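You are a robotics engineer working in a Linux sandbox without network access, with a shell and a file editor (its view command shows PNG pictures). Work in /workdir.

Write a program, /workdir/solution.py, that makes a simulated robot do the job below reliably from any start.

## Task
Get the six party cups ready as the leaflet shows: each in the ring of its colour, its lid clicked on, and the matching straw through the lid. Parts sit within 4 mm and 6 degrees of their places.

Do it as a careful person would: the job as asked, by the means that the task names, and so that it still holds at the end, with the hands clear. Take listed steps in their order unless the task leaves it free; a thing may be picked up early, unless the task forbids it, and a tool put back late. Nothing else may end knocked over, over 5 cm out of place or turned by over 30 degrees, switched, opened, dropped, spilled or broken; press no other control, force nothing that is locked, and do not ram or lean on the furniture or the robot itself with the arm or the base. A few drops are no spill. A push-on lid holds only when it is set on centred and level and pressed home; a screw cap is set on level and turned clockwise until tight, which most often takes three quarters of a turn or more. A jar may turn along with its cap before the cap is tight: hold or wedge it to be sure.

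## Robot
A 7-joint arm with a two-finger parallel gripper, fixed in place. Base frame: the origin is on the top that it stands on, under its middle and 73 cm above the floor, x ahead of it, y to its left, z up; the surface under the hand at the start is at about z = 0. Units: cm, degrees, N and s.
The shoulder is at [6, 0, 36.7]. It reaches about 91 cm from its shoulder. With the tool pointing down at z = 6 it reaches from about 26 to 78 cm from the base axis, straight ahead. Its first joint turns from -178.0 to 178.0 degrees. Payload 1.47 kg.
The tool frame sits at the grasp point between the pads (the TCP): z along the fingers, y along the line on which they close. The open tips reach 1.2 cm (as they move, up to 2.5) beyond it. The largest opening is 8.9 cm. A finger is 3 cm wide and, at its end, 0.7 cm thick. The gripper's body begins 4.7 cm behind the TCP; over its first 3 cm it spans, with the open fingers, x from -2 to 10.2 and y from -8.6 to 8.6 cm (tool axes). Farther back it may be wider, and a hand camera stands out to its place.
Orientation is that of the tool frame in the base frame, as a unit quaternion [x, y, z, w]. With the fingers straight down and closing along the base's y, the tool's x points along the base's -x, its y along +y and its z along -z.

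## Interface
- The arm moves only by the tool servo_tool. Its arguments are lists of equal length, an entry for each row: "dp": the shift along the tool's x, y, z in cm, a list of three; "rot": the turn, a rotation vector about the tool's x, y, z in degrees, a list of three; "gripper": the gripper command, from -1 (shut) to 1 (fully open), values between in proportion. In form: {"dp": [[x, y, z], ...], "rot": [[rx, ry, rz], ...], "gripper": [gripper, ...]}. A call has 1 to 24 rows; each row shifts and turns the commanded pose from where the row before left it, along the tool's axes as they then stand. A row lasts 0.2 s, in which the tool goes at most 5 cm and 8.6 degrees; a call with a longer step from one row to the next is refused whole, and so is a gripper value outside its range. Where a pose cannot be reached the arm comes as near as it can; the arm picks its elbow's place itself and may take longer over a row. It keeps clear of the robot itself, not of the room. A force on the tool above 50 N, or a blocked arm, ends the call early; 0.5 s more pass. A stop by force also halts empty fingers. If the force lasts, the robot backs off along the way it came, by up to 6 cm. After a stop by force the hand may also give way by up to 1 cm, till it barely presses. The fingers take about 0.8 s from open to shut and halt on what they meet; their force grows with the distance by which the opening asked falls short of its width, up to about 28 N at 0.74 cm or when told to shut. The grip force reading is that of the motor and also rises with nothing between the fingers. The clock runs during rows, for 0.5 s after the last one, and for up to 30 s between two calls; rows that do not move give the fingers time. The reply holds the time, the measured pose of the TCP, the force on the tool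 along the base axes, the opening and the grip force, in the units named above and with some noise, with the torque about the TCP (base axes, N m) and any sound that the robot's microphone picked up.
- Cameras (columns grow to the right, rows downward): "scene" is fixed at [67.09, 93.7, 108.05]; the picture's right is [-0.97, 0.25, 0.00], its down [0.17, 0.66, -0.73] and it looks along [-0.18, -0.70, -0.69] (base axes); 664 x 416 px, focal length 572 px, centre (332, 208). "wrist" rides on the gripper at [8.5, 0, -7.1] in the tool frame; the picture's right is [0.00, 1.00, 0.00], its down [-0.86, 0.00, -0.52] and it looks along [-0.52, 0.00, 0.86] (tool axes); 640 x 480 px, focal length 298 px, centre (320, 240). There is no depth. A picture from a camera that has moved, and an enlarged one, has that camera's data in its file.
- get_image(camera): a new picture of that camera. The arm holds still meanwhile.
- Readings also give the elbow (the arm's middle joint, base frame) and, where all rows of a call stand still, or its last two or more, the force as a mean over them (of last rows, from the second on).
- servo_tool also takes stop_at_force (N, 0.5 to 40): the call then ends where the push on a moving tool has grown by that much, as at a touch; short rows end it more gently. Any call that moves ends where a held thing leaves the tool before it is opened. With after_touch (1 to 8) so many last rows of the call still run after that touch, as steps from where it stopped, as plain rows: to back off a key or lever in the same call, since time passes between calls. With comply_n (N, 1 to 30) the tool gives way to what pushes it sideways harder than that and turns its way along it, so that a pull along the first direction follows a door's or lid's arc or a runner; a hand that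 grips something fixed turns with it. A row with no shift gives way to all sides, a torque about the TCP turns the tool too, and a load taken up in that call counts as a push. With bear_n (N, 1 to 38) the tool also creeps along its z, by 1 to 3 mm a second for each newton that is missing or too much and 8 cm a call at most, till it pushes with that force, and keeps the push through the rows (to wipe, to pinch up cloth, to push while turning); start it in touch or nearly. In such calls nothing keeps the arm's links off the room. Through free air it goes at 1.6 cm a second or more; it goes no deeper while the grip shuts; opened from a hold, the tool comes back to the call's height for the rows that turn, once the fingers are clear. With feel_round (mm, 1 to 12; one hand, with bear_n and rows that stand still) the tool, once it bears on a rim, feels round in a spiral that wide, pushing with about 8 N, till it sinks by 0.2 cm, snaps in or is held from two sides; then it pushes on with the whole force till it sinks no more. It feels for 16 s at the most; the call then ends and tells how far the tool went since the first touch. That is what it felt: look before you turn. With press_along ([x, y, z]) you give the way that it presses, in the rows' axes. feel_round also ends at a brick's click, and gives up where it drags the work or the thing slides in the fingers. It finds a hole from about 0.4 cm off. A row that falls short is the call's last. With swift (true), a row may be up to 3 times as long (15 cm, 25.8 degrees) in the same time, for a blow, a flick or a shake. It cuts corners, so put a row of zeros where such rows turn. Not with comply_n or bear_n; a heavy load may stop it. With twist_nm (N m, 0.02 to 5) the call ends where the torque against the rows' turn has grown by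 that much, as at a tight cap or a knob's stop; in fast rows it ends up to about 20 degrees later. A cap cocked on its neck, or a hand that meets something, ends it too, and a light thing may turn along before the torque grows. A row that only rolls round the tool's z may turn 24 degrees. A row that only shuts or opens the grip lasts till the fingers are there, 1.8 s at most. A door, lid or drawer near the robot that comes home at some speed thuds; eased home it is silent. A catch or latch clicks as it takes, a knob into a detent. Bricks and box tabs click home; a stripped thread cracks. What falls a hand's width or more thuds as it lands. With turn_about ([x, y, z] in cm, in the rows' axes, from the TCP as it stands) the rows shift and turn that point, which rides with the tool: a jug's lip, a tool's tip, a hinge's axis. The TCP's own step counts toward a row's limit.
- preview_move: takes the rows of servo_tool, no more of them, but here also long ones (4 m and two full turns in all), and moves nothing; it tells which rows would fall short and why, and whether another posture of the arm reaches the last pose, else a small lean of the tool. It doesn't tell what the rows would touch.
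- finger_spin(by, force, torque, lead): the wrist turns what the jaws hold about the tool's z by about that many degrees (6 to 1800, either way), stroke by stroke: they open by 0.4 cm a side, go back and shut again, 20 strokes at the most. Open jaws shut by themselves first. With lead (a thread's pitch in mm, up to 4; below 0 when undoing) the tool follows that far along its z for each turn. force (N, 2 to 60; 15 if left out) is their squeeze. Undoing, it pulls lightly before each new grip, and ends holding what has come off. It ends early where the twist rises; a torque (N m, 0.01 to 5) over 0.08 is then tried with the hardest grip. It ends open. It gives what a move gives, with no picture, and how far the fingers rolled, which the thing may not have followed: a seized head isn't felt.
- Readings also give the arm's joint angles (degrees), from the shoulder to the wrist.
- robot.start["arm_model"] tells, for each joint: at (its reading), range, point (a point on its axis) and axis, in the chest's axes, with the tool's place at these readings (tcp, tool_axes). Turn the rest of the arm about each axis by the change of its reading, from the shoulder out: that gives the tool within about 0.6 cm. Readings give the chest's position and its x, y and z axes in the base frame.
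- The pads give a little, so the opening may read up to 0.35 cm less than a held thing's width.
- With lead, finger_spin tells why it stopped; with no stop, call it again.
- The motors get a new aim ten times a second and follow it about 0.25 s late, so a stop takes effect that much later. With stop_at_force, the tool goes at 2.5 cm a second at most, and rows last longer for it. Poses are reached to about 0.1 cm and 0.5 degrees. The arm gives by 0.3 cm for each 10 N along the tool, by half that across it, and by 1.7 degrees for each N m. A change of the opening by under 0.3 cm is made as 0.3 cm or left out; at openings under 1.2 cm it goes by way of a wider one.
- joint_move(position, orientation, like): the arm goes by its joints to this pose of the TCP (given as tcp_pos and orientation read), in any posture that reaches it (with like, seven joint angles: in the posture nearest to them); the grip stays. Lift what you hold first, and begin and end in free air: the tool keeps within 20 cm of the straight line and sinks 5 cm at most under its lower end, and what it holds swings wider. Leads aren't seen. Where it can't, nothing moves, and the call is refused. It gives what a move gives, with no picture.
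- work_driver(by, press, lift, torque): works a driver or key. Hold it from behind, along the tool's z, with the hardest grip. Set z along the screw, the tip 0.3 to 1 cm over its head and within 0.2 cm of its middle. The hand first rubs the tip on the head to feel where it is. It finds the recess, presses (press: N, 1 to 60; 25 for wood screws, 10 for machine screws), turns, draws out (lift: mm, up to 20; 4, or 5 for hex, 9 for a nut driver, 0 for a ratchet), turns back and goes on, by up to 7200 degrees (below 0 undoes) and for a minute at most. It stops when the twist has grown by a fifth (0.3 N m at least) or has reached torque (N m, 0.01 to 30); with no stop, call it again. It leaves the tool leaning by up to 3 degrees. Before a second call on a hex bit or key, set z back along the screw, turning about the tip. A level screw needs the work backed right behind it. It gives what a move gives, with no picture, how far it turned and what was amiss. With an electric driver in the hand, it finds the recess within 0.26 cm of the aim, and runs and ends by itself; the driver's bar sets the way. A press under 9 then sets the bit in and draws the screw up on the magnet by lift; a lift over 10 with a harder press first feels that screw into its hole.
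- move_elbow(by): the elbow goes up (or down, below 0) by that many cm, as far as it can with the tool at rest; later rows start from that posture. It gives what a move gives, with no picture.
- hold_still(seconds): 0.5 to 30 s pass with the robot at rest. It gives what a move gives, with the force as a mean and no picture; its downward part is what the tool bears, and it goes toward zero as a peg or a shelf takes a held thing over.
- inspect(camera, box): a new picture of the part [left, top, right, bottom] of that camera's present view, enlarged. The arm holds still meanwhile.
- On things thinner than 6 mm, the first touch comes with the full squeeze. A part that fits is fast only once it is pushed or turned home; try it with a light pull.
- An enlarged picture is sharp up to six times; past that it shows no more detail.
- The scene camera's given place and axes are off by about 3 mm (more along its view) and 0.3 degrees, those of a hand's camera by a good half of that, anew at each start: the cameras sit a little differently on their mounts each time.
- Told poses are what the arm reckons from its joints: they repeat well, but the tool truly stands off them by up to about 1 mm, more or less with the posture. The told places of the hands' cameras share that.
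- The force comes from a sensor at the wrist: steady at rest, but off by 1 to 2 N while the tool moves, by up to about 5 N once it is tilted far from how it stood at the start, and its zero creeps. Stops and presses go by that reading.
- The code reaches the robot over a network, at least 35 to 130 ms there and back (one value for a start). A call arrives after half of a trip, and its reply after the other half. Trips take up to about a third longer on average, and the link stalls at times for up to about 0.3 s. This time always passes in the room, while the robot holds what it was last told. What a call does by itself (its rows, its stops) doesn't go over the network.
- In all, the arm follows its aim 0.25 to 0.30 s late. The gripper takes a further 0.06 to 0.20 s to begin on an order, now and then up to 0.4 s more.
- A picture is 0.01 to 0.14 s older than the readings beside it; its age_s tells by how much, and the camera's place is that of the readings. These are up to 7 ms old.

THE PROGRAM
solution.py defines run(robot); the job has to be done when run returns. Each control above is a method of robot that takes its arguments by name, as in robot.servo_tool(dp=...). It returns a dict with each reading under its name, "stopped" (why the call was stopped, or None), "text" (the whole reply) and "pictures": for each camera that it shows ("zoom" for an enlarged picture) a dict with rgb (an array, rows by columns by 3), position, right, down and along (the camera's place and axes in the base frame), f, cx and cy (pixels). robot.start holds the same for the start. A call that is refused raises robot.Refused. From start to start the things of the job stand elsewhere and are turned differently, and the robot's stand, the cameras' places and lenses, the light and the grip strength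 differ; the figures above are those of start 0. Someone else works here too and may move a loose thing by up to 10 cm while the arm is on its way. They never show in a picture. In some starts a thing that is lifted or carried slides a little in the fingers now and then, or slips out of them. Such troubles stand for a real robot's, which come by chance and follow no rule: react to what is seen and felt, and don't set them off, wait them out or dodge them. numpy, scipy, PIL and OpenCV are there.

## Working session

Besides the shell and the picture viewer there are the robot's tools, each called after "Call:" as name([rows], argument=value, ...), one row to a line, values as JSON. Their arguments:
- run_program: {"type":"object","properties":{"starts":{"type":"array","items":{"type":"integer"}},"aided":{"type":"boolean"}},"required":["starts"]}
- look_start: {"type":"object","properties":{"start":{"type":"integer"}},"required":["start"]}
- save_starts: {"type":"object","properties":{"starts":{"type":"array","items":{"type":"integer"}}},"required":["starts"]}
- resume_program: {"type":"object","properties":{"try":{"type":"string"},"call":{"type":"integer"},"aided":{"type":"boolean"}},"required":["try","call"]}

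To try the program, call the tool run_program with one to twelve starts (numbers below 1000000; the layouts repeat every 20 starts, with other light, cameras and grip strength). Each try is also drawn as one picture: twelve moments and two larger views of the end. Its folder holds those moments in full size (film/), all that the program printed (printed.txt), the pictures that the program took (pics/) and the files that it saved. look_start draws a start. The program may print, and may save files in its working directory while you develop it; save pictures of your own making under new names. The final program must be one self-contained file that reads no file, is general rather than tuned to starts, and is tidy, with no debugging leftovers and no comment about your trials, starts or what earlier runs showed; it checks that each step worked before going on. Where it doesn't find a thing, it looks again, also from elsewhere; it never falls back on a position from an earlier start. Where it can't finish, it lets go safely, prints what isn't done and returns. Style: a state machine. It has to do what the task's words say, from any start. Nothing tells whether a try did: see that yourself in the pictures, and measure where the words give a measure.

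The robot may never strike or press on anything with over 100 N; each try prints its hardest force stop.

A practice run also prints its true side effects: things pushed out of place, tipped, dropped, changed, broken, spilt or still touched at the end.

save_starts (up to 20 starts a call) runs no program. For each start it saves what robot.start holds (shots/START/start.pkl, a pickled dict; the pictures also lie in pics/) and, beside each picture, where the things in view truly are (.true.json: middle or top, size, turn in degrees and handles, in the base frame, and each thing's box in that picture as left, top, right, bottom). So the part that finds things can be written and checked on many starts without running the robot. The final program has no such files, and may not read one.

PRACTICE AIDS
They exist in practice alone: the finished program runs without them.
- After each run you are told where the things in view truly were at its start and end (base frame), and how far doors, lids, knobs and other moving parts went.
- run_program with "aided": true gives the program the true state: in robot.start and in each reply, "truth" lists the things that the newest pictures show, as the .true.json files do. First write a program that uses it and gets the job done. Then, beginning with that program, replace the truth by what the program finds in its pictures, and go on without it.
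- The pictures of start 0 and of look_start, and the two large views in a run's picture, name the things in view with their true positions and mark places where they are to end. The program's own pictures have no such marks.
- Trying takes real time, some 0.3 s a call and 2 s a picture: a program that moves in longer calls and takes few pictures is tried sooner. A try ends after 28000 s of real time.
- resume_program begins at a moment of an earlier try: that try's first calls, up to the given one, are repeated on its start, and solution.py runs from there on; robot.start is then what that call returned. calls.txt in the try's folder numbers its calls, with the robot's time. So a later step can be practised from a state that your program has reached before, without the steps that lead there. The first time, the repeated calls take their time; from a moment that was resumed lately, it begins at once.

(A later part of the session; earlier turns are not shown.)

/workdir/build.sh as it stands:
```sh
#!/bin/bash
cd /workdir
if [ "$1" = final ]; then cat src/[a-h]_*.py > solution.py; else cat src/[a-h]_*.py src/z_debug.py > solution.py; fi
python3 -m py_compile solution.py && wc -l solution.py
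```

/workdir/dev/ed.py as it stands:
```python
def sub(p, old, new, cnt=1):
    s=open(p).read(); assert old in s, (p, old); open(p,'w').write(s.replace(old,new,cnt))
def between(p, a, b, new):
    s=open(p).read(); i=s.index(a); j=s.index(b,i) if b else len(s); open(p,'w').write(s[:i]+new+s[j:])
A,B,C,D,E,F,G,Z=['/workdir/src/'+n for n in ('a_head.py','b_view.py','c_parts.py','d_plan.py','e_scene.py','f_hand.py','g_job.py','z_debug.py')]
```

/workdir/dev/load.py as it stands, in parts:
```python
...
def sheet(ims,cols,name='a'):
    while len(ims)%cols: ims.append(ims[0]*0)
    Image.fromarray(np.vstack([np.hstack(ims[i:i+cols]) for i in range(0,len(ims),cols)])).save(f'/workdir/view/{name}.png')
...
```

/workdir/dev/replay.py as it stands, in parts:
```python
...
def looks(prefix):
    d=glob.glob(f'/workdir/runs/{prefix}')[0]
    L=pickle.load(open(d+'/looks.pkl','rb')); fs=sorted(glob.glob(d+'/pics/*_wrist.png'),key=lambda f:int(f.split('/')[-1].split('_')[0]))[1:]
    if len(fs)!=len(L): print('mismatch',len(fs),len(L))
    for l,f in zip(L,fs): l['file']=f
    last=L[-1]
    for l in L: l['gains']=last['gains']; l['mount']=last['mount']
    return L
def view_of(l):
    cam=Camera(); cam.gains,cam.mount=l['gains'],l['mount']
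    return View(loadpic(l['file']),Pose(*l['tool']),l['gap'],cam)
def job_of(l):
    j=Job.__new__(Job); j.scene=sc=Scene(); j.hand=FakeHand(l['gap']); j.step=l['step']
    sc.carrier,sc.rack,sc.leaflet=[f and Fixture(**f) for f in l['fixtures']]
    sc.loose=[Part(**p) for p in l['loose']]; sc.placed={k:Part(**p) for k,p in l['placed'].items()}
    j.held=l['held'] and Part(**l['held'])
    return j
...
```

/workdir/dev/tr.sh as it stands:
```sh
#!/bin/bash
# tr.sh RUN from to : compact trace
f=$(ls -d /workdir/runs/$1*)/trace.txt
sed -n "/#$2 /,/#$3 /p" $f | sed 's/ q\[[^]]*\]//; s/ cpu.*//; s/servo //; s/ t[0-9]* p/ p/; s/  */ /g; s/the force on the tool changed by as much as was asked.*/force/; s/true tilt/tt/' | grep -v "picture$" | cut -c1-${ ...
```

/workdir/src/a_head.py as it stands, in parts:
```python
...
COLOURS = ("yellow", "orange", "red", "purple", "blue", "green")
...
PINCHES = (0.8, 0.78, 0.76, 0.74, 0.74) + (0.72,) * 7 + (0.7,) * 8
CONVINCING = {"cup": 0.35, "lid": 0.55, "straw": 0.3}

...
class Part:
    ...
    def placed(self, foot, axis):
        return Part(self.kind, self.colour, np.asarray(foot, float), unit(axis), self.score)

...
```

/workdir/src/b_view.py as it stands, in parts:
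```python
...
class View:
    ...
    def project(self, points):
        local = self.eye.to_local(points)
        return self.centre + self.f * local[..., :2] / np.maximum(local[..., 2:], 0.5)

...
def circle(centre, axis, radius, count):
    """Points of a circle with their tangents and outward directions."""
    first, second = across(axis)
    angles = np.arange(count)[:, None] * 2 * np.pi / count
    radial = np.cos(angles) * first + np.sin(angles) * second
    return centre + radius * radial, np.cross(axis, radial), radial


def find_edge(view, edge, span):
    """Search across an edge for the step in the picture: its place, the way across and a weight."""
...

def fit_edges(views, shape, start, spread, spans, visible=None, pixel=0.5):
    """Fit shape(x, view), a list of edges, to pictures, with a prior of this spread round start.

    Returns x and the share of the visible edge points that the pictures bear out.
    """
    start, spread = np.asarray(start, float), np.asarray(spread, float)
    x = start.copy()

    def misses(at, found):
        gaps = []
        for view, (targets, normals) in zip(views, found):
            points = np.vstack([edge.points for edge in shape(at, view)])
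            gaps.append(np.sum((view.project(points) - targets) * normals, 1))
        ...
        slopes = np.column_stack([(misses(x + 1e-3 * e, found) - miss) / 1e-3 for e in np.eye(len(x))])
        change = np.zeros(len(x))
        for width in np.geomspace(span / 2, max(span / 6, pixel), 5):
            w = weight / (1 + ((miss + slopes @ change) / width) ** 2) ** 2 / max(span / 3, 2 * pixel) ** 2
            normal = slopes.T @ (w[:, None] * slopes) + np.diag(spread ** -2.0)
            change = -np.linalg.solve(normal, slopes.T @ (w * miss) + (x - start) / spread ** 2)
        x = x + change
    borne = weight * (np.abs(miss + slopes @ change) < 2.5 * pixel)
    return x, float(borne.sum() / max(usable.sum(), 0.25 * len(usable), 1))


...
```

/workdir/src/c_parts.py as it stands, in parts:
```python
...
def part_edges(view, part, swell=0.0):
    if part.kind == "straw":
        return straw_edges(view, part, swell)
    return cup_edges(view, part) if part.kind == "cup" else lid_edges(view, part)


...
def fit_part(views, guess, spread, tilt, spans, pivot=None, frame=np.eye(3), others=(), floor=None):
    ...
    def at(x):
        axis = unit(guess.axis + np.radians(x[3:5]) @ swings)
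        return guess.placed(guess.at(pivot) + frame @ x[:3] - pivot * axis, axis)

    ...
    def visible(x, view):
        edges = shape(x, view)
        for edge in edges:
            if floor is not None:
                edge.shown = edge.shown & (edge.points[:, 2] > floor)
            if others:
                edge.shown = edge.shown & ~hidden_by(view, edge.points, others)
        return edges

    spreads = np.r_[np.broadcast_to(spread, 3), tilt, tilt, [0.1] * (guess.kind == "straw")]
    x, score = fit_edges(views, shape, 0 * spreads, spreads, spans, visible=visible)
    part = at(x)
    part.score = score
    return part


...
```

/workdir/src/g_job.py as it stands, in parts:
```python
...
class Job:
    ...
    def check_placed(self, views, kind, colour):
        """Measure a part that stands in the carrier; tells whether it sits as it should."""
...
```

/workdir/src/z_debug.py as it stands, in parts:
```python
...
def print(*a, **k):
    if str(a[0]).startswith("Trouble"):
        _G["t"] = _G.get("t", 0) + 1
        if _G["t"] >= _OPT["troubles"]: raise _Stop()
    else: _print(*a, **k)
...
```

```bash
cd /workdir/dev; cat > t23.py <<'E'
from replay import *
L=looks('023_start7'); ims=[]
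ins=[l for l in L if l['state']=='inspect'][:3]; j=job_of(ins[0]); V=[view_of(l) for l in ins]
for v in V:
    for c in COLOURS:
        p=j.scene.placed['straw',c]; q=p.placed(p.foot+5*p.axis,p.axis)
        cc=v.project(p.at(12.5)); size=300; half=50; k=size/2/half
        M=np.float32([[k,0,size/2-k*(cc[0]-.5)-.5],[0,k,size/2-k*(cc[1]-.5)-.5]])
        im=cv2.warpAffine(np.uint8(np.clip(v.rgb,0,1)**0.7*255),M,(size,size),flags=cv2.INTER_CUBIC)
        for e in part_edges(v,p):
            e.shown=e.shown&(e.points[:,2]>12.4)
            t,n,w,u=find_edge(v,e,2); uv=v.project(e.points); miss=np.abs(np.sum((uv-t)*n,1))
            for a,b,c2,m in zip(uv,w,u,miss):
                if c2: cv2.circle(im,tuple(np.int32(np.clip((a-cc)*k+size/2-0.5,-5000,5000)*16)),14,(0,255,255) if b>0.5 and m<1.25 else (255,0,255),-1,cv2.LINE_AA,4)
        ims.append(im)
sheet(ims,6)
E
python3 t23.py
```

```text
(no output)
```

View /workdir/view/a.png

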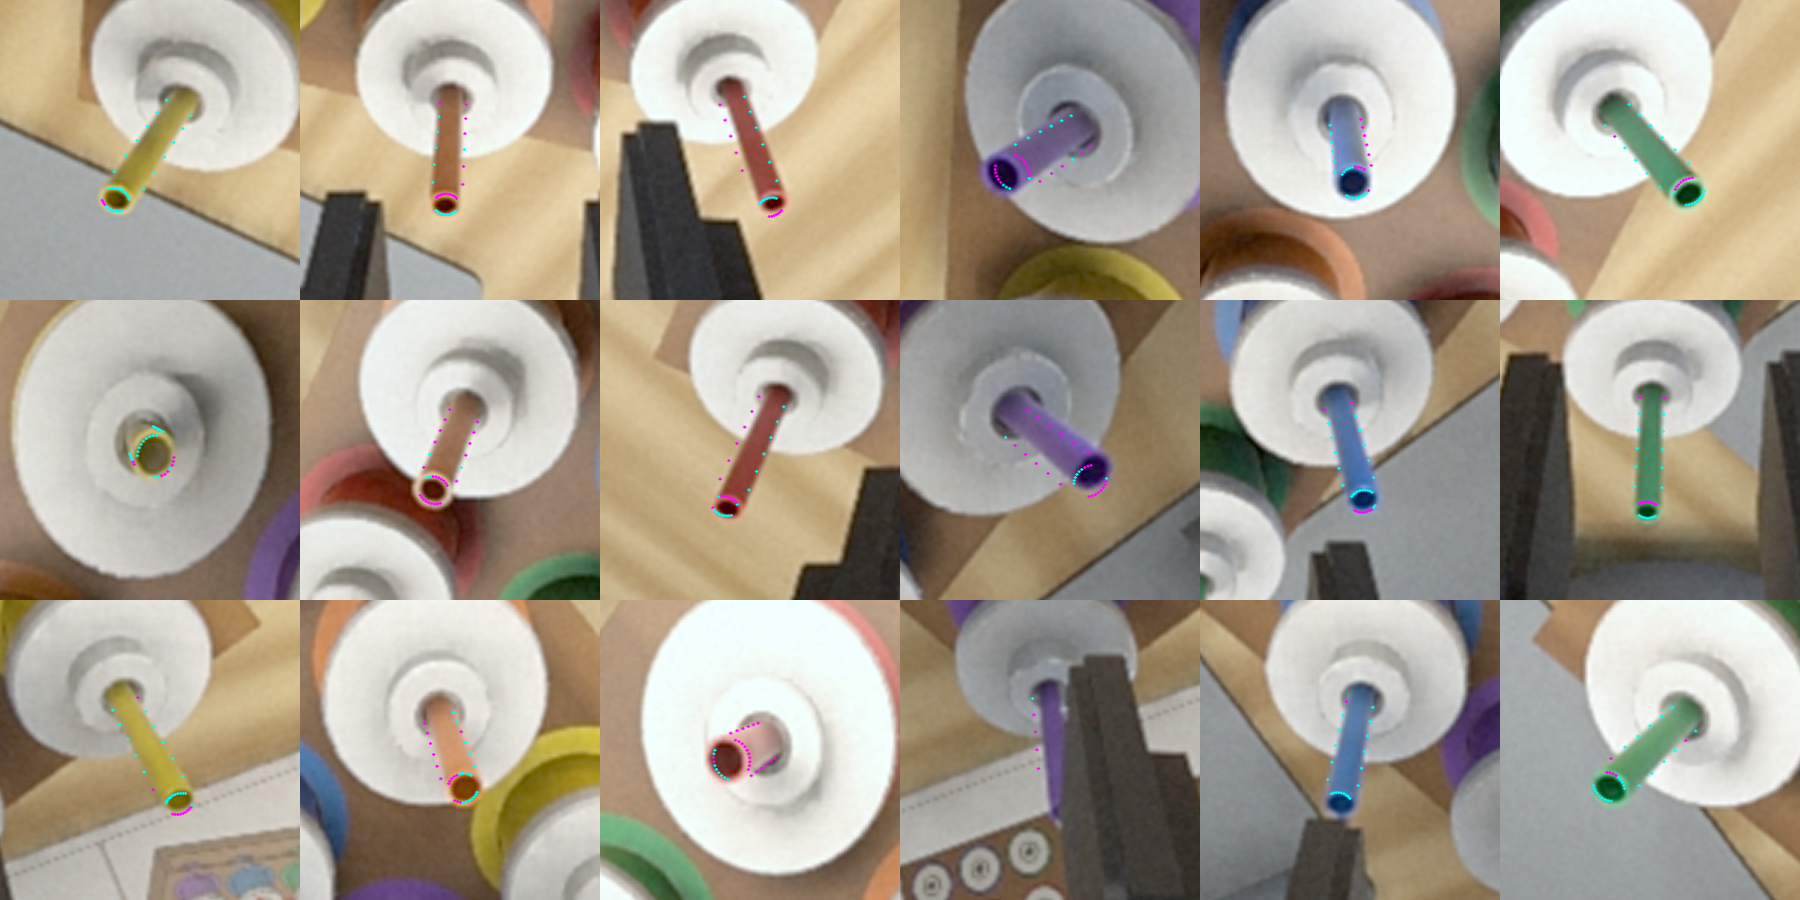

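```bash
cd /workdir/dev; cat > e1.py <<'E'
from ed import *
sub(B,'def fit_edges(views, shape, start, spread, spans, visible=None, pixel=0.5):','def fit_edges(views, shape, start, spread, spans, visible=None, pixel=0.5, enough=0.25):')
sub(B,'''    Returns x and the share of the visible edge points that the pictures bear out.
''','''    Returns x and the share of the visible edge points that the pictures bear out; that share is
    lowered if fewer than enough of all points are visible.
''')
sub(B,'0.25 * len(usable), 1))','enough * len(usable), 1))')
sub(C,'''    spreads = np.r_[np.broadcast_to(spread, 3), tilt, tilt, [0.1] * (guess.kind == "straw")]
    x, score = fit_edges(views, shape, 0 * spreads, spreads, spans, visible=visible)
''','''    straw = guess.kind == "straw"
    spreads = np.r_[np.broadcast_to(spread, 3), tilt, tilt, [0.1] * straw]
    x, score = fit_edges(views, shape, 0 * spreads, spreads, spans, visible, enough=0.1 if straw and floor else 0.25)
''')
sub(A,'"straw": 0.3}','"straw": 0.4}')
E
python3 e1.py; cat > t24.py <<'E'
from replay import *
L=looks('023_start7')
ins=[l for l in L if l['state']=='inspect'][:3]; V=[view_of(l) for l in ins]
def chk(j,V,k,c):
    import builtins
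    global fit_part
    old=fit_part; out=[]
    def spy(*a,**kw):
        r=old(*a,**kw); out.append(r); return r
    fit_part=spy; import load; load.fit_part=spy
    ok=j.check_placed(V,k,c); fit_part=old; load.fit_part=old
    return '%s %.2f %s'%(c,out[0].score,ok)
for k in ('straw','lid','cup'):
    j=job_of(ins[0]); print(k,[chk(j,V,k,c) for c in COLOURS])
for l in L:
    if l['state']=='release': print(chk(job_of(l),[view_of(l)],*l['step']),end='; ')
print()
# absent straws
l0=[l for l in L if l['state']=='release'][0]; j=job_of(ins[0]); print('absent',[chk(j,[view_of(l0)],'straw',c) for c in COLOURS])
E
python3 t24.py; cd ..; ./build.sh
```

```text
straw ['yellow 0.80 True', 'orange 0.56 True', 'red 0.62 True', 'purple 0.73 True', 'blue 0.66 True', 'green 0.66 True']
lid ['yellow 0.77 True', 'orange 0.81 True', 'red 0.79 True', 'purple 0.72 True', 'blue 0.80 True', 'green 0.79 True']
cup ['yellow 0.00 False', 'orange 0.00 False', 'red 0.01 False', 'purple 0.00 False', 'blue 0.00 False', 'green 0.01 False']
yellow 0.66 True; orange 0.60 True; red 0.94 True; purple 0.66 True; blue 0.67 True; green 0.93 True; 
absent ['yellow 0.63 True', 'orange 0.00 False', 'red 0.00 False', 'purple 0.06 False', 'blue 0.00 False', 'green 0.10 False']
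2004 solution.py
```

Call:
run_program(starts=[200,201,202,203,204,205,206,208,209,210], aided=true)

```text
start 200: the program ran to its end; ended at 838 s after 586 calls; force stops 0; side effects: none; picture: runs/024_start200/film.png
truly, at the start (base frame, cm): cup carrier middle [37.7, -2.4, 2.9], turned 148.0 degrees; party cup middle [50.6, 10.5, 4.9], turned -115.0 degrees; party straw middle [26.4, -34.2, 8.1], turned -138.0 degrees; party cup middle [52.1, 30.2, 4.6], turned 2.0 degrees; party straw middle [16.5, -43.0, 8.1], turned -138.0 degrees; party cup middle [73.8, 10.2, 4.9], turned 5.0 degrees; party straw middle [33.0, -28.4, 8.1], turned -138.0 degrees; party cup middle [42.8, 21.3, 4.6], turned -49.0 degrees; party straw middle [19.8, -40.1, 8.1], turned -138.0 degrees; party cup middle [73.0, 24.9, 4.6], turned 8.0 degrees; party straw middle [29.7, -31.3, 8.1], turned -138.0 degrees; party cup middle [67.5, 1.9, 4.9], turned 37.0 degrees; party straw middle [23.1, -37.2, 8.1], turned -138.0 degrees; cup lid middle [17.1, -13.0, 1.7], turned -138.0 degrees; cup lid middle [10.1, -19.3, 1.7], turned -138.0 degrees; cup lid middle [3.1, -25.5, 1.7], turned -138.0 degrees
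truly, at the end (base frame, cm): cup carrier middle [37.7, -2.4, 2.9], turned 148.0 degrees; party cup middle [42.4, -10.5, 6.5], turned -142.0 degrees; party straw middle [42.3, -10.5, 10.1], turned -31.0 degrees; party cup middle [35.4, -6.2, 6.5], turned -45.0 degrees; party straw middle [35.3, -6.2, 10.1], turned -31.0 degrees; party cup middle [28.6, -1.9, 6.5], turned -111.0 degrees; party straw middle [28.5, -1.9, 10.1], turned -175.0 degrees; party cup middle [46.8, -3.3, 6.5], turned -70.0 degrees; party straw middle [46.7, -3.3, 10.1], turned -66.0 degrees; party cup middle [39.9, 1.0, 6.5], turned 91.0 degrees; party straw middle [39.8, 1.0, 10.1], turned -88.0 degrees; party cup middle [32.9, 5.3, 6.5], turned 63.0 degrees; party straw middle [32.9, 5.3, 10.1], turned -9.0 degrees; cup lid middle [28.6, -1.9, 11.1], turned -108.0 degrees; cup lid middle [32.9, 5.3, 11.1], turned -43.0 degrees; cup lid middle [39.9, 1.0, 11.1], turned -42.0 degrees
All six cups are ready.

start 201: the program ran to its end; ended at 830 s after 573 calls; force stops 0; side effects: none; picture: runs/024_start201/film.png
truly, at the start (base frame, cm): cup carrier middle [44.6, -4.6, 2.9], turned -131.0 degrees; party cup middle [72.8, 10.7, 4.9], turned 152.0 degrees; party straw middle [30.9, -31.3, 8.1], turned -135.0 degrees; party cup middle [69.4, 29.5, 4.9], turned -82.0 degrees; party straw middle [21.6, -40.7, 8.1], turned -135.0 degrees; party cup middle [51.3, 20.5, 4.9], turned 45.0 degrees; party straw middle [37.1, -25.1, 8.1], turned -135.0 degrees; party cup middle [63.6, 19.8, 4.9], turned 89.0 degrees; party straw middle [24.7, -37.6, 8.1], turned -135.0 degrees; party cup middle [65.2, 2.7, 4.9], turned 29.0 degrees; party straw middle [34.0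, -28.2, 8.1], turned -135.0 degrees; party cup middle [55.5, 30.7, 4.9], turned -77.0 degrees; party straw middle [27.8, -34.4, 8.1], turned -135.0 degrees; cup lid middle [20.4, -10.7, 1.7], turned -135.0 degrees; cup lid middle [13.8, -17.3, 1.7], turned -135.0 degrees; cup lid middle [7.1, -24.0, 1.7], turned -135.0 degrees
truly, at the end (base frame, cm): cup carrier middle [44.6, -4.6, 2.9], turned -131.0 degrees; party cup middle [53.1, -1.1, 6.5], turned 154.0 degrees; party straw middle [53.0, -1.1, 10.1], turned -27.0 degrees; party cup middle [47.7, -7.2, 6.5], turned -88.0 degrees; party straw middle [47.8, -7.3, 10.1], turned -33.0 degrees; party cup middle [42.3, -13.4, 6.5], turned -4.0 degrees; party straw middle [42.2, -13.4, 10.1], turned 166.0 degrees; party cup middle [46.9, 4.4, 6.5], turned 76.0 degrees; party straw middle [46.8, 4.4, 10.1], turned -69.0 degrees; party cup middle [41.4, -1.7, 6.5], turned 29.0 degrees; party straw middle [41.3, -1.7, 10.1], turned -93.0 degrees; party cup middle [36.0, -7.8, 6.5], turned -121.0 degrees; party straw middle [36.0, -7.9, 10.1], turned -38.0 degrees; cup lid middle [47.7, -7.2, 11.1], turned -113.0 degrees; cup lid middle [36.0, -7.8, 11.1], turned -81.0 degrees; cup lid middle [46.9, 4.4, 11.1], turned -46.0 degrees
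All six cups are ready.

start 202: the program ran to its end; ended at 1278 s after 897 calls; force stops 0; side effects: none; picture: runs/024_start202/film.png
truly, at the start (base frame, cm): cup carrier middle [30.2, -23.8, 2.9], turned 172.0 degrees; party cup middle [39.0, -2.5, 4.9], turned 120.0 degrees; party straw middle [40.5, -55.3, 8.1], turned -90.0 degrees; party cup middle [18.7, 4.1, 4.9], turned 166.0 degrees; party straw middle [40.5, -68.5, 8.1], turned -90.0 degrees; party cup middle [27.6, 5.0, 4.9], turned 2.0 degrees; party straw middle [40.5, -46.5, 8.1], turned -90.0 degrees; party cup middle [46.4, 8.5, 4.9], turned -81.0 degrees; party straw middle [40.5, -64.1, 8.1], turned -90.0 degrees; party cup middle [43.2, 19.2, 4.6], turned 92.0 degrees; party straw middle [40.5, -50.9, 8.1], turned -90.0 degrees; party cup middle [24.6, -7.5, 4.9], turned 2.0 degrees; party straw middle [40.5, -59.7, 8.1], turned -90.0 degrees; cup lid middle [18.5, -48.1, 1.7], turned -90.0 degrees; cup lid middle [18.5, -57.5, 1.7], turned -90.0 degrees; cup lid middle [18.5, -66.9, 1.7], turned -90.0 degrees
truly, at the end (base frame, cm): cup carrier middle [30.3, -23.8, 2.9], turned 172.0 degrees; party cup middle [37.8, -29.0, 6.5], turned 80.0 degrees; party straw middle [37.8, -28.9, 10.1], turned -57.0 degrees; party cup middle [29.6, -27.8, 6.5], turned 121.0 degrees; party straw middle [29.6, -27.8, 10.1], turned 130.0 degrees; party cup middle [21.4, -26.9, 6.5], turned -73.0 degrees; party straw middle [21.4, -26.8, 10.1], turned -85.0 degrees; party cup middle [39.0, -20.6, 6.5], turned -150.0 degrees; party straw middle [38.9, -20.5, 10.1], turned -99.0 degrees; party cup middle [30.8, -19.5, 6.5], turned 17.0 degrees; party straw middle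 [30.9, -19.5, 10.1], turned -74.0 degrees; party cup middle [22.8, -18.5, 6.5], turned -50.0 degrees; party straw middle [22.8, -18.4, 10.1], turned -174.0 degrees; cup lid middle [21.4, -26.9, 11.1], turned -50.0 degrees; cup lid middle [22.8, -18.5, 11.1], turned -50.0 degrees; cup lid middle [39.0, -20.6, 11.1], turned -47.0 degrees
stopped by the trouble limit

start 203: the program ran to its end; ended at 891 s after 641 calls; force stops 0; side effects: none; picture: runs/024_start203/film.png
truly, at the start (base frame, cm): cup carrier middle [37.6, -4.3, 2.9], turned -140.0 degrees; party cup middle [70.7, 9.0, 4.9], turned 164.0 degrees; party straw middle [25.9, -34.7, 8.1], turned -138.0 degrees; party cup middle [60.5, 3.2, 4.9], turned -92.0 degrees; party straw middle [16.1, -43.5, 8.1], turned -138.0 degrees; party cup middle [53.6, 32.0, 4.6], turned -139.0 degrees; party straw middle [32.5, -28.9, 8.1], turned -138.0 degrees; party cup middle [79.5, 17.5, 4.7], turned -12.0 degrees; party straw middle [19.4, -40.6, 8.1], turned -138.0 degrees; party cup middle [71.6, 23.4, 4.9], turned 122.0 degrees; party straw middle [29.2, -31.8, 8.1], turned -138.0 degrees; party cup middle [60.5, 22.0, 4.9], turned -118.0 degrees; party straw middle [22.7, -37.7, 8.1], turned -138.0 degrees; cup lid middle [16.6, -13.5, 1.7], turned -138.0 degrees; cup lid middle [9.6, -19.8, 1.7], turned -138.0 degrees; cup lid middle [2.6, -26.1, 1.7], turned -138.0 degrees
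truly, at the end (base frame, cm): cup carrier middle [37.6, -4.3, 2.9], turned -140.0 degrees; party cup middle [46.3, -2.1, 6.5], turned 171.0 degrees; party straw middle [46.3, -2.1, 10.1], turned -21.0 degrees; party cup middle [40.2, -7.5, 6.5], turned -97.0 degrees; party straw middle [40.2, -7.6, 10.1], turned -42.0 degrees; party cup middle [34.0, -12.9, 6.5], turned 155.0 degrees; party straw middle [34.0, -12.8, 10.1], turned 175.0 degrees; party cup middle [41.0, 4.2, 6.5], turned 82.0 degrees; party straw middle [40.9, 4.2, 10.1], turned -55.0 degrees; party cup middle [34.7, -1.0, 6.5], turned -170.0 degrees; party straw middle [34.7, -1.0, 10.1], turned -91.0 degrees; party cup middle [28.5, -6.5, 6.5], turned -156.0 degrees; party straw middle [28.6, -6.6, 10.1], turned -18.0 degrees; cup lid middle [40.2, -7.5, 11.1], turned -114.0 degrees; cup lid middle [28.5, -6.5, 11.1], turned -87.0 degrees; cup lid middle [34.7, -1.0, 11.1], turned -34.0 degrees
All six cups are ready.

start 204: the program ran to its end; ended at 221 s after 139 calls; force stops 0; side effects: none; picture: runs/024_start204/film.png
truly, at the start (base frame, cm): cup carrier middle [27.5, 2.5, 2.9], turned -94.0 degrees; party cup middle [16.1, 45.7, 4.7], turned 156.0 degrees; party straw middle [38.1, -24.8, 8.1], turned -89.0 degrees; party cup middle [31.2, 45.1, 4.9], turned -157.0 degrees; party straw middle [38.2, -38.0, 8.1], turned -89.0 degrees; party cup middle [15.9, 34.3, 4.6], turned -11.0 degrees; party straw middle [38.0, -16.0, 8.1], turned -89.0 degrees; party cup middle [16.1, 25.7, 4.7], turned -103.0 degrees; party straw middle [38.2, -33.6, 8.1], turned -89.0 degrees; party cup middle [42.2, 43.0, 4.9], turned 7.0 degrees; party straw middle [38.0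, -20.4, 8.1], turned -89.0 degrees; party cup middle [29.0, 33.7, 4.9], turned -149.0 degrees; party straw middle [38.1, -29.2, 8.1], turned -89.0 degrees; cup lid middle [16.0, -17.8, 1.7], turned -89.0 degrees; cup lid middle [16.1, -27.2, 1.7], turned -89.0 degrees; cup lid middle [16.2, -36.6, 1.7], turned -89.0 degrees
truly, at the end (base frame, cm): cup carrier middle [27.5, 2.5, 2.9], turned -94.0 degrees; party cup middle [15.7, 46.8, 4.6], turned 170.0 degrees; party straw middle [38.1, -24.8, 8.1], turned -89.0 degrees; party cup middle [31.2, 45.1, 4.9], turned -157.0 degrees; party straw middle [38.2, -38.0, 8.1], turned -89.0 degrees; party cup middle [19.8, 42.3, 3.2], turned -48.0 degrees; party straw middle [38.0, -16.0, 8.1], turned -89.0 degrees; party cup middle [16.1, 25.7, 4.7], turned -103.0 degrees; party straw middle [38.2, -33.6, 8.1], turned -89.0 degrees; party cup middle [42.2, 43.0, 4.9], turned 7.0 degrees; party straw middle [38.0, -20.4, 8.1], turned -89.0 degrees; party cup middle [29.0, 33.7, 4.9], turned -149.0 degrees; party straw middle [38.1, -29.2, 8.1], turned -89.0 degrees; cup lid middle [16.1, -27.2, 1.7], turned -89.0 degrees; cup lid middle [16.2, -36.6, 1.7], turned -89.0 degrees; cup lid middle [28.2, -17.5, 1.7], turned -3.0 degrees
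stopped by the trouble limit

start 205: the program ran to its end; ended at 891 s after 620 calls; force stops 0; side effects: none; picture: runs/024_start205/film.png
truly, at the start (base frame, cm): cup carrier middle [35.4, -9.9, 2.9], turned -135.0 degrees; party cup middle [67.4, -0.9, 4.6], turned -102.0 degrees; party straw middle [23.8, -38.4, 8.1], turned -135.0 degrees; party cup middle [53.6, 0.2, 4.9], turned 21.0 degrees; party straw middle [14.5, -47.7, 8.1], turned -135.0 degrees; party cup middle [45.7, 23.6, 4.6], turned 135.0 degrees; party straw middle [30.1, -32.2, 8.1], turned -135.0 degrees; party cup middle [60.5, 10.1, 4.9], turned 125.0 degrees; party straw middle [17.6, -44.6, 8.1], turned -135.0 degrees; party cup middle [71.8, 9.4, 4.9], turned 27.0 degrees; party straw middle [26.9, -35.3, 8.1], turned -135.0 degrees; party cup middle [49.1, 12.9, 4.9], turned -140.0 degrees; party straw middle [20.7, -41.5, 8.1], turned -135.0 degrees; cup lid middle [13.4, -17.7, 1.7], turned -135.0 degrees; cup lid middle [6.7, -24.4, 1.7], turned -135.0 degrees; cup lid middle [0.1, -31.0, 1.7], turned -135.0 degrees
truly, at the end (base frame, cm): cup carrier middle [35.4, -9.9, 2.9], turned -135.0 degrees; party cup middle [44.1, -7.2, 6.5], turned -101.0 degrees; party straw middle [44.0, -7.1, 10.1], turned -26.0 degrees; party cup middle [38.2, -12.8, 6.5], turned 27.0 degrees; party straw middle [38.2, -12.9, 10.1], turned -46.0 degrees; party cup middle [32.6, -18.8, 6.5], turned 69.0 degrees; party straw middle [32.6, -18.9, 10.1], turned -61.0 degrees; party cup middle [38.0, -1.1, 6.5], turned 119.0 degrees; party straw middle [37.9, -1.1, 10.1], turned -62.0 degrees; party cup middle [32.3, -7.0, 6.5], turned -74.0 degrees; party straw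 middle [32.2, -6.9, 10.1], turned -82.0 degrees; party cup middle [26.5, -12.7, 6.5], turned 173.0 degrees; party straw middle [26.4, -12.6, 10.1], turned -37.0 degrees; cup lid middle [38.2, -12.8, 11.1], turned -80.0 degrees; cup lid middle [44.1, -7.2, 11.1], turned -55.0 degrees; cup lid middle [26.5, -12.7, 11.1], turned -53.0 degrees
All six cups are ready.

start 206: the program ran to its end; ended at 847 s after 605 calls; force stops 0; side effects: none; picture: runs/024_start206/film.png
truly, at the start (base frame, cm): cup carrier middle [50.6, -2.6, 2.9], turned -129.0 degrees; party cup middle [76.4, 8.1, 4.6], turned -22.0 degrees; party straw middle [33.2, -28.1, 8.1], turned -139.0 degrees; party cup middle [73.9, 34.7, 4.9], turned -156.0 degrees; party straw middle [23.3, -36.9, 8.1], turned -139.0 degrees; party cup middle [51.1, 25.3, 4.9], turned -40.0 degrees; party straw middle [39.8, -22.3, 8.1], turned -139.0 degrees; party cup middle [58.3, 32.9, 4.9], turned -120.0 degrees; party straw middle [26.6, -34.0, 8.1], turned -139.0 degrees; party cup middle [82.0, 26.6, 4.9], turned -113.0 degrees; party straw middle [36.5, -25.2, 8.1], turned -139.0 degrees; party cup middle [58.2, 19.4, 4.9], turned -168.0 degrees; party straw middle [29.9, -31.1, 8.1], turned -139.0 degrees; cup lid middle [24.0, -6.9, 1.7], turned -139.0 degrees; cup lid middle [17.0, -13.1, 1.7], turned -139.0 degrees; cup lid middle [9.9, -19.3, 1.7], turned -139.0 degrees
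truly, at the end (base frame, cm): cup carrier middle [50.6, -2.6, 2.9], turned -129.0 degrees; party cup middle [58.9, 1.1, 6.5], turned 26.0 degrees; party straw middle [58.8, 1.1, 10.1], turned -168.0 degrees; party cup middle [53.9, -5.3, 6.5], turned 77.0 degrees; party straw middle [53.8, -5.2, 10.1], turned -37.0 degrees; party cup middle [48.8, -11.7, 6.5], turned -66.0 degrees; party straw middle [48.7, -11.6, 10.1], turned -154.0 degrees; party cup middle [52.5, 6.3, 6.5], turned -142.0 degrees; party straw middle [52.5, 6.3, 10.1], turned -72.0 degrees; party cup middle [47.3, -0.1, 6.5], turned 135.0 degrees; party straw middle [47.2, 0.0, 10.1], turned -100.0 degrees; party cup middle [42.1, -6.5, 6.5], turned 165.0 degrees; party straw middle [42.0, -6.5, 10.1], turned -31.0 degrees; cup lid middle [53.9, -5.3, 11.1], turned -110.0 degrees; cup lid middle [42.1, -6.5, 11.1], turned -115.0 degrees; cup lid middle [52.5, 6.3, 11.1], turned -62.0 degrees
All six cups are ready.

start 208: the program ran to its end; ended at 991 s after 679 calls; force stops 0; side effects: none; picture: runs/024_start208/film.png
truly, at the start (base frame, cm): cup carrier middle [52.0, 1.9, 2.9], turned -147.0 degrees; party cup middle [70.5, 25.8, 4.9], turned -68.0 degrees; party cup middle [73.3, 39.3, 4.9], turned -51.0 degrees; party straw middle [28.6, -33.6, 8.1], turned -135.0 degrees; party cup middle [68.5, 15.4, 4.9], turned -135.0 degrees; party straw middle [44.2, -18.0, 8.1], turned -135.0 degrees; party cup middle [84.9, 16.4, 4.6], turned -1.0 degrees; party straw middle [31.7, -30.5, 8.1], turned -135.0 degrees; party cup middle [80.5, 31.4, 4.9], turned 10.0 degrees; party straw middle [41.1, -21.2, 8.1], turned -135.0 degrees; party cup middle [61.6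, 39.2, 4.7], turned 157.0 degrees; cup lid middle [27.5, -3.6, 1.7], turned -135.0 degrees; cup lid middle [20.9, -10.3, 1.7], turned -135.0 degrees; cup lid middle [14.2, -16.9, 1.7], turned -135.0 degrees; cup lid middle [38.0, -14.2, 1.7], turned 52.0 degrees; cup lid middle [27.9, -17.3, 1.7], turned -135.0 degrees
truly, at the end (base frame, cm): cup carrier middle [52.0, 1.9, 2.9], turned -147.0 degrees; party cup middle [61.1, 2.7, 6.5], turned -79.0 degrees; party straw middle [61.0, 2.6, 10.1], turned -150.0 degrees; party cup middle [54.2, -1.7, 6.5], turned -76.0 degrees; party straw middle [54.1, -1.7, 10.1], turned -32.0 degrees; party cup middle [47.4, -6.1, 6.5], turned -158.0 degrees; party straw middle [47.4, -6.2, 10.1], turned -161.0 degrees; party cup middle [56.5, 9.9, 6.5], turned -110.0 degrees; party straw middle [56.5, 9.9, 10.1], turned -72.0 degrees; party cup middle [49.6, 5.4, 6.5], turned -121.0 degrees; party straw middle [49.5, 5.4, 10.1], turned -96.0 degrees; party cup middle [42.9, 0.9, 6.5], turned 99.0 degrees; party straw middle [42.9, 0.9, 10.1], turned -153.0 degrees; cup lid middle [54.2, -1.7, 11.1], turned -110.0 degrees; cup lid middle [42.9, 0.9, 11.1], turned -103.0 degrees; cup lid middle [49.6, 5.4, 11.1], turned -81.0 degrees
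All six cups are ready.

start 209: the program ran to its end; ended at 818 s after 570 calls; force stops 0; side effects: none; picture: runs/024_start209/film.png
truly, at the start (base frame, cm): cup carrier middle [37.5, -4.6, 2.9], turned -138.0 degrees; party cup middle [71.8, 3.5, 4.6], turned -179.0 degrees; party straw middle [27.4, -34.9, 8.1], turned -135.0 degrees; party cup middle [65.1, 22.9, 4.9], turned -71.0 degrees; party straw middle [18.0, -44.2, 8.1], turned -135.0 degrees; party cup middle [57.4, 7.9, 4.9], turned -40.0 degrees; party straw middle [33.6, -28.6, 8.1], turned -135.0 degrees; party cup middle [46.4, 20.8, 4.9], turned 84.0 degrees; party straw middle [21.1, -41.1, 8.1], turned -135.0 degrees; party cup middle [74.3, 18.2, 4.9], turned 1.0 degrees; party straw middle [30.5, -31.8, 8.1], turned -135.0 degrees; party cup middle [53.1, 31.6, 4.6], turned 150.0 degrees; party straw middle [24.2, -38.0, 8.1], turned -135.0 degrees; cup lid middle [16.9, -14.2, 1.7], turned -135.0 degrees; cup lid middle [10.2, -20.9, 1.7], turned -135.0 degrees; cup lid middle [3.6, -27.5, 1.7], turned -135.0 degrees
truly, at the end (base frame, cm): cup carrier middle [37.6, -4.6, 2.9], turned -138.0 degrees; party cup middle [46.5, -2.2, 6.5], turned -175.0 degrees; party straw middle [46.5, -2.2, 10.1], turned -15.0 degrees; party cup middle [40.4, -7.7, 6.5], turned -83.0 degrees; party straw middle [40.3, -7.7, 10.1], turned -36.0 degrees; party cup middle [34.3, -13.1, 6.5], turned -70.0 degrees; party straw middle [34.2, -13.1, 10.1], turned -48.0 degrees; party cup middle [41.0, 4.0, 6.5], turned 55.0 degrees; party straw middle [40.9, 4.0, 10.1], turned -59.0 degrees; party cup middle [34.8, -1.6, 6.5], turned -108.0 degrees; party straw middle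 [34.7, -1.6, 10.1], turned -86.0 degrees; party cup middle [28.8, -6.9, 6.5], turned 100.0 degrees; party straw middle [28.8, -7.0, 10.1], turned -40.0 degrees; cup lid middle [40.4, -7.7, 11.1], turned -101.0 degrees; cup lid middle [28.8, -6.9, 11.1], turned -79.0 degrees; cup lid middle [34.8, -1.6, 11.1], turned -28.0 degrees
All six cups are ready.

start 210: the program ran to its end; ended at 1327 s after 916 calls; force stops 0; side effects: none; picture: runs/024_start210/film.png
truly, at the start (base frame, cm): cup carrier middle [38.9, -6.4, 2.9], turned -135.0 degrees; party cup middle [60.5, -1.4, 4.9], turned -98.0 degrees; party straw middle [26.7, -33.2, 8.1], turned -135.0 degrees; party cup middle [49.5, 10.9, 4.9], turned -40.0 degrees; party straw middle [17.4, -42.5, 8.1], turned -135.0 degrees; party cup middle [40.3, 18.9, 4.6], turned 45.0 degrees; party straw middle [33.0, -27.0, 8.1], turned -135.0 degrees; party cup middle [48.9, 24.4, 4.9], turned -34.0 degrees; party straw middle [20.5, -39.4, 8.1], turned -135.0 degrees; party cup middle [71.1, 5.3, 4.9], turned -15.0 degrees; party straw middle [29.9, -30.1, 8.1], turned -135.0 degrees; party cup middle [65.6, 25.8, 4.9], turned 0.0 degrees; party straw middle [23.6, -36.3, 8.1], turned -135.0 degrees; cup lid middle [16.3, -12.6, 1.7], turned -135.0 degrees; cup lid middle [9.7, -19.2, 1.7], turned -135.0 degrees; cup lid middle [3.0, -25.8, 1.7], turned -135.0 degrees
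truly, at the end (base frame, cm): cup carrier middle [38.9, -6.4, 2.9], turned -135.0 degrees; party cup middle [47.6, -3.6, 6.5], turned -89.0 degrees; party straw middle [47.6, -3.6, 10.1], turned -29.0 degrees; party cup middle [41.8, -9.4, 6.5], turned -41.0 degrees; party straw middle [41.7, -9.4, 10.1], turned -39.0 degrees; party cup middle [36.0, -15.1, 6.5], turned -15.0 degrees; party straw middle [36.0, -15.1, 10.1], turned -50.0 degrees; party cup middle [41.8, 2.4, 6.5], turned -57.0 degrees; party straw middle [41.7, 2.4, 10.1], turned -59.0 degrees; party cup middle [35.8, -3.4, 6.5], turned -20.0 degrees; party straw middle [35.7, -3.4, 10.1], turned -96.0 degrees; party cup middle [30.2, -9.4, 6.5], turned -90.0 degrees; party straw middle [30.3, -9.4, 10.1], turned -22.0 degrees; cup lid middle [41.8, -9.4, 11.1], turned -115.0 degrees; cup lid middle [30.2, -9.4, 11.1], turned -82.0 degrees; cup lid middle [35.8, -3.4, 11.1], turned -35.0 degrees
stopped by the trouble limit
```

```bash
cd /workdir; python3 dev/sum.py 024 12 | cut -c1-190
```

```text
024_start200 rel 18 catch 000000 snap 20 pinch 3:0.6 1:0.7 5:1.7 4:1.4 3:1.5 4:0.8 cpu 91 | All six cups are ready.
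      #573 inspect green straw
024_start201 rel 18 catch 010010 snap 17 pinch 1:0.8 3:0.9 2:0.8 2:1.2 2:1.0 1:0.7 cpu 94 | All six cups are ready.
      #87 take red cup: the fingers met something at the red cup
      #562 inspect green straw
024_start202 rel 18 catch 000000 snap 22 pinch 2:0.7 1:0.6 4:0.6 5:1.2 5:1.3 6:1.0 cpu 137 | stopped by the trouble limit
      #563 inspect green straw
      #603 thread_straw green straw: the straw missed the hole
      #654 search yellow straw: the yellow straw is not to be seen
      #693 search yellow straw: the yellow straw is not to be seen
      #734 search yellow straw: the yellow straw is not to be seen
      #773 search yellow straw: the yellow straw is not to be seen
      #814 search yellow straw: the yellow straw is not to be seen
      #858 search yellow straw: the yellow straw is not to be seen
      #897 search yellow straw: the yellow straw is not to be seen
024_start203 rel 18 catch 000000 snap 23 pinch 1:0.7 10:0.7 2:1.0 1:0.6 7:0.6 8:1.2 cpu 95 | All six cups are ready.
      #44 take yellow cup: the yellow cup has moved
      #185 set_cup green cup: the cup does not go down into its ring
      #629 inspect green straw
024_start204 rel 0 catch  snap 0 pinch  cpu 35 | stopped by the trouble limit
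      #54 carry yellow cup: the move was stopped: stopped in row 1: the held thing left the tool
      #56 recover yellow cup: the yellow cup has left the fingers
            found yellow cup [16.33 39.63  2.77] tilt 87.0 s0.88 [0.79 0.61 0.05] err [-0.1  -0.09 -0.21] true tilt 85
      #72 approach yellow cup: there is no room to grasp the yellow cup
            found yellow cup [16.36 39.68  2.63] tilt 84.8 s0.83 [0.79 0.6  0.09] err [-0.06 -0.06 -0.19] true tilt 85
      #84 approach yellow cup: there is no room to grasp the yellow cup
            found yellow cup [16.38 39.69  2.65] tilt 84.6 s0.80 [0.79 0.6  0.09] err [-0.05 -0.04 -0.15] true tilt 85
      #100 approach yellow cup: there is no room to grasp the yellow cup
            found yellow cup [16.37 39.75  2.61] tilt 84.0 s0.74 [0.79 0.6  0.1 ] err [-0.05 -0.01 -0.15] true tilt 85
      #112 approach yellow cup: there is no room to grasp the yellow cup
            found yellow cup [16.39 39.71  2.64] tilt 84.3 s0.84 [0.79 0.6  0.1 ] err [-0.04 -0.03 -0.13] true tilt 85
      #124 approach yellow cup: there is no room to grasp the yellow cup
024_start205 rel 18 catch 000000 snap 19 pinch 2:0.6 7:0.8 5:1.5 4:1.4 3:0.6 1:0.6 cpu 111 | All six cups are ready.
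      #309 take blue lid: the lid is not where it was
            found lid [  6.95 -36.65   0.62] tilt 0.0 s0.95 [-0.  0.  1.] err [-19.55 -23.95  -9.36] true tilt 0
            found lid [ 13.77 -31.52   0.63] tilt 1.2 s0.89 [-0.    0.02  1.  ] err [-12.73 -18.8   -9.35] true tilt 0
      #608 inspect green straw
024_start206 rel 18 catch 100000 snap 21 pinch 1:0.7 7:1.3 1:0.6 6:0.9 4:0.9 3:0.8 cpu 96 | All six cups are ready.
      #594 inspect green straw
024_start208 rel 18 catch 000000 snap 23 pinch 19:0.6 5:0.9 10:1.2 11:0.7 5:1.4 1:0.6 cpu 109 | All six cups are ready.
      #87 approach red cup: the arm cannot follow the route
      #91 approach red cup: the arm cannot follow the route
      #193 take yellow lid: the lid is not where it was
            found lid [ 36.45 -18.67   0.64] tilt 1.2 s0.89 [-0.01  0.01  1.  ] err [  8.93 -15.05   0.07] true tilt 0
      #622 thread_straw blue straw: the straw missed the hole
      #668 inspect green straw
024_start209 rel 18 catch 000010 snap 22 pinch 2:0.9 2:1.1 1:1.0 2:0.8 2:0.8 2:0.9 cpu 91 | All six cups are ready.
      #558 inspect green straw
024_start210 rel 18 catch 000000 snap 21 pinch 1:0.8 1:0.8 3:0.7 7:1.5 7:1.1 12:1.8 cpu 126 | stopped by the trouble limit
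            found lid [  9.92 -32.96   0.58] tilt 1.9 s0.88 [0.01 0.03 1.  ] err [-20.27 -23.52  -9.4 ] true tilt 0
      #601 inspect green straw
      #646 search red straw: the red straw is not to be seen
      #682 search red straw: the red straw is not to be seen
      #718 search red straw: the red straw is not to be seen
      #758 search red straw: the red straw is not to be seen
      #794 search red straw: the red straw is not to be seen
      #834 search red straw: the red straw is not to be seen
      #874 search red straw: the red straw is not to be seen
      #916 search red straw: the red straw is not to be seen
```

```bash
cd /workdir; dev/tr.sh 024_start201 78 96 150; echo ----; dev/tr.sh 024_start203 166 200 150
```

```text
 #78 n11 p[47.68 -7.28 10.9 ] F[ 0.1 -0.4 0. ] g5.52/7.2 
 #79 n9 p[47.71 -7.23 10.37] F[ 0. -0.2 0.4] g5.52/7.1 stopped in row 7: force
== release ('cup', 'orange')
 #80 n1 p[47.71 -7.23 10.36] F[ 0. -0.2 0.2] g7.25/0.1 
 #81 n5 p[47.69 -7.2 17.85] F[-0.1 -0.1 0. ] g7.25/0.0 
 check_placed orange cup [47.84 -7.12 2.16] tilt 0.9 s0.72 err [-0.03 0.08 -0.09] tt 0 True
== choose ('cup', 'orange')
== approach ('cup', 'red')
 #84 n11 p[72.03 10.68 16.12] F[-0.2 -0.1 0.2] g7.25/0.0 
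 locate red cup [72.71 10.67 0.47] tilt 0.2 s0.70 err [-0.1 -0.02 -0.18] tt 0 True
 grasp lean 5 grounded False cost 0.05
== take ('cup', 'red')
 #86 n4 p[72.22 10.52 13.12] F[-0.1 0.1 0.1] g7.25/0.1 
 #87 n11 p[72.57 10.67 10.89] F[-0.1 -0.5 2.1] g7.25/0.0 stopped in row 8: force
!! trouble the fingers met something at the red cup
== recover ('cup', 'red')
 #88 n5 p[71.86 10.49 16.07] F[-0.1 -0.1 0. ] g7.25/0.0 
== choose ('cup', 'red')
== approach ('cup', 'red')
 #90 n4 p[72.02 10.53 16.16] F[-0.1 0. 0.1] g7.25/0.1 
 locate red cup [72.74 16.39 0.46] tilt 0.2 s0.86 err [-0.08 -0.01 -0.19] tt 0 False
 grasp lean 5 grounded False cost 0.08
== approach ('cup', 'red')
 #93 n7 p[71.33 16.15 16.02] F[-0.1 -0.1 0.1] g7.25/0.0 
 locate red cup [72.77 16.4 0.52] tilt 0.3 s0.76 err [-0.05 0.01 -0.13] tt 0 True
 grasp lean 10 grounded False cost 0.14
== take ('cup', 'red')
 #95 n4 p[71.88 16.3 13.09] F[-0.1 -0.2 0.3] g7.25/0.1 
 #96 n11 p[72.7 16.37 8.78] F[-0.3 -0.1 0.3] g7.25/0.1 
----
 locate green cup [80.02 18.75 0.15] tilt 3.6 s0.56 err [ 0.63 1. -0.31] tt 15 True
 grasp lean 20 grounded False cost 1.26
== take ('cup', 'green')
 #167 n4 p[78.68 17.68 12.47] F[-0.3 -0.2 -0.5] g7.25/0.2 
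 #168 n11 p[80.21 18.32 8.4 ] F[-0.3 -0.1 -0.3] g7.25/0.1 
 locate green cup [79.66 18.38 0.19] tilt 4.5 s0.43 err [ 0.48 0.78 -0.27] tt 15 True
 #170 n2 p[80.23 18.17 8.28] F[-0.4 0. -0.6] g7.25/0.0 
 #171 n1 p[80.23 18.25 8.41] F[-0.4 0.1 0.6] g5.71/14.7 
 #172 n6 p[80.12 17.77 15.77] F[-0.4 -0.1 -0.7] g5.71/14.2 
== carry ('cup', 'green')
 #174 n16 p[49.72 10.71 20.72] F[-0.4 -0.2 -0.6] g5.71/14.7 
 #176 n16 p[41.91 9.57 20.72] F[-0.4 0.5 0. ] g5.71/14.8 
 check_hold green cup [-5.21 0.24 6.75] tilt 141.3 s0.68 axis [ 35.8 -1.26 -44.72] err [ 0.39 0.68 -0.34] tt 11 False
 check_carrier [37.56 -4.27] -139.7 s0.97 True
== carry ('cup', 'green')
 #179 n5 p[42.1 11.36 21.22] F[-0.4 0.6 0.4] g5.71/14.2 
 check_hold green cup [-5.15 0.38 6.82] tilt 142.0 s0.69 axis [ 35.21 -2.35 -45.14] err [ 0.39 0.51 -0.55] tt 12 True
 check_carrier [37.58 -4.27] -139.7 s0.97 True
== line_up ('cup', 'green')
 #181 n5 p[41.16 4.28 21.2 ] F[-0.4 0.6 0.5] g5.71/14.3 
 #182 n5 p[41.09 4.4 16.14] F[-0.5 0.6 0.1] g5.71/14.6 
 check_hold green cup [-5.11 0.43 6.77] tilt 141.8 s0.70 axis [ 35.36 -2.79 -45. ] err [ 0.32 0.5 -0.48] tt 11 True
 #184 n2 p[41.21 4.34 15.13] F[-0.6 0.6 0.3] g5.71/14.6 
== set_cup ('cup', 'green')
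 #185 n11 p[41.23 4.42 13.51] F[-0.8 0.8 1. ] g5.71/14.4 stopped in row 6: force
!! trouble the cup does not go down into its ring
== recover ('cup', 'green')
 #186 n6 p[41.16 4.4 21.27] F[-0.6 0.3 0.4] g5.71/14.5 
 check_hold green cup [-3.77 0.94 7.25] tilt 151.1 s0.77 axis [ 26.67 -7.42 -50.17] err [ 0.11 -0.02 -0.13] tt 11 False
== carry ('cup', 'green')
 #189 n15 p[41.92 2.36 24.23] F[-0.4 0.1 0. ] g5.71/14.3 
 #191 n14 p[42.51 0.35 24.33] F[-0.2 -0.1 -0.7] g5.71/13.8 
 #193 n14 p[42.82 -1.65 20.87] F[-0.2 -0.2 -1.3] g5.71/14.1 
 check_hold green cup [-3.78 1.01 7.25] tilt 151.0 s0.90 axis [ 26.69 -7.71 -50.12] err [-0.03 0.04 -0.16] tt 1 True
 check_carrier [37.53 -4.27] -139.8 s0.87 True
== line_up ('cup', 'green')
 #195 n5 p[41.21 4.3 20.93] F[ 0.1 -0.6 -1.3] g5.71/14.2 
 #196 n5 p[41.24 4.15 15.81] F[-0.2 -0.4 -1. ] g5.71/14.5 
 check_hold green cup [-3.74 0.96 7.25] tilt 151.4 s0.82 axis [ 26.49 -7.15 -50.3 ] err [-0.09 0.02 -0.12] tt 0 True
 #198 n2 p[41.12 4.16 14.8 ] F[-0.2 -0.4 -1.2] g5.71/14.0 
== set_cup ('cup', 'green')
 #199 n10 p[41.22 4.22 10.82] F[-0.1 -0.5 -1. ] g5.71/13.7 
 #200 n8 p[41.17 4.14 10.22] F[-0.2 -0.6 -0.6] g5.68/13.6 stopped in row 8: force
```

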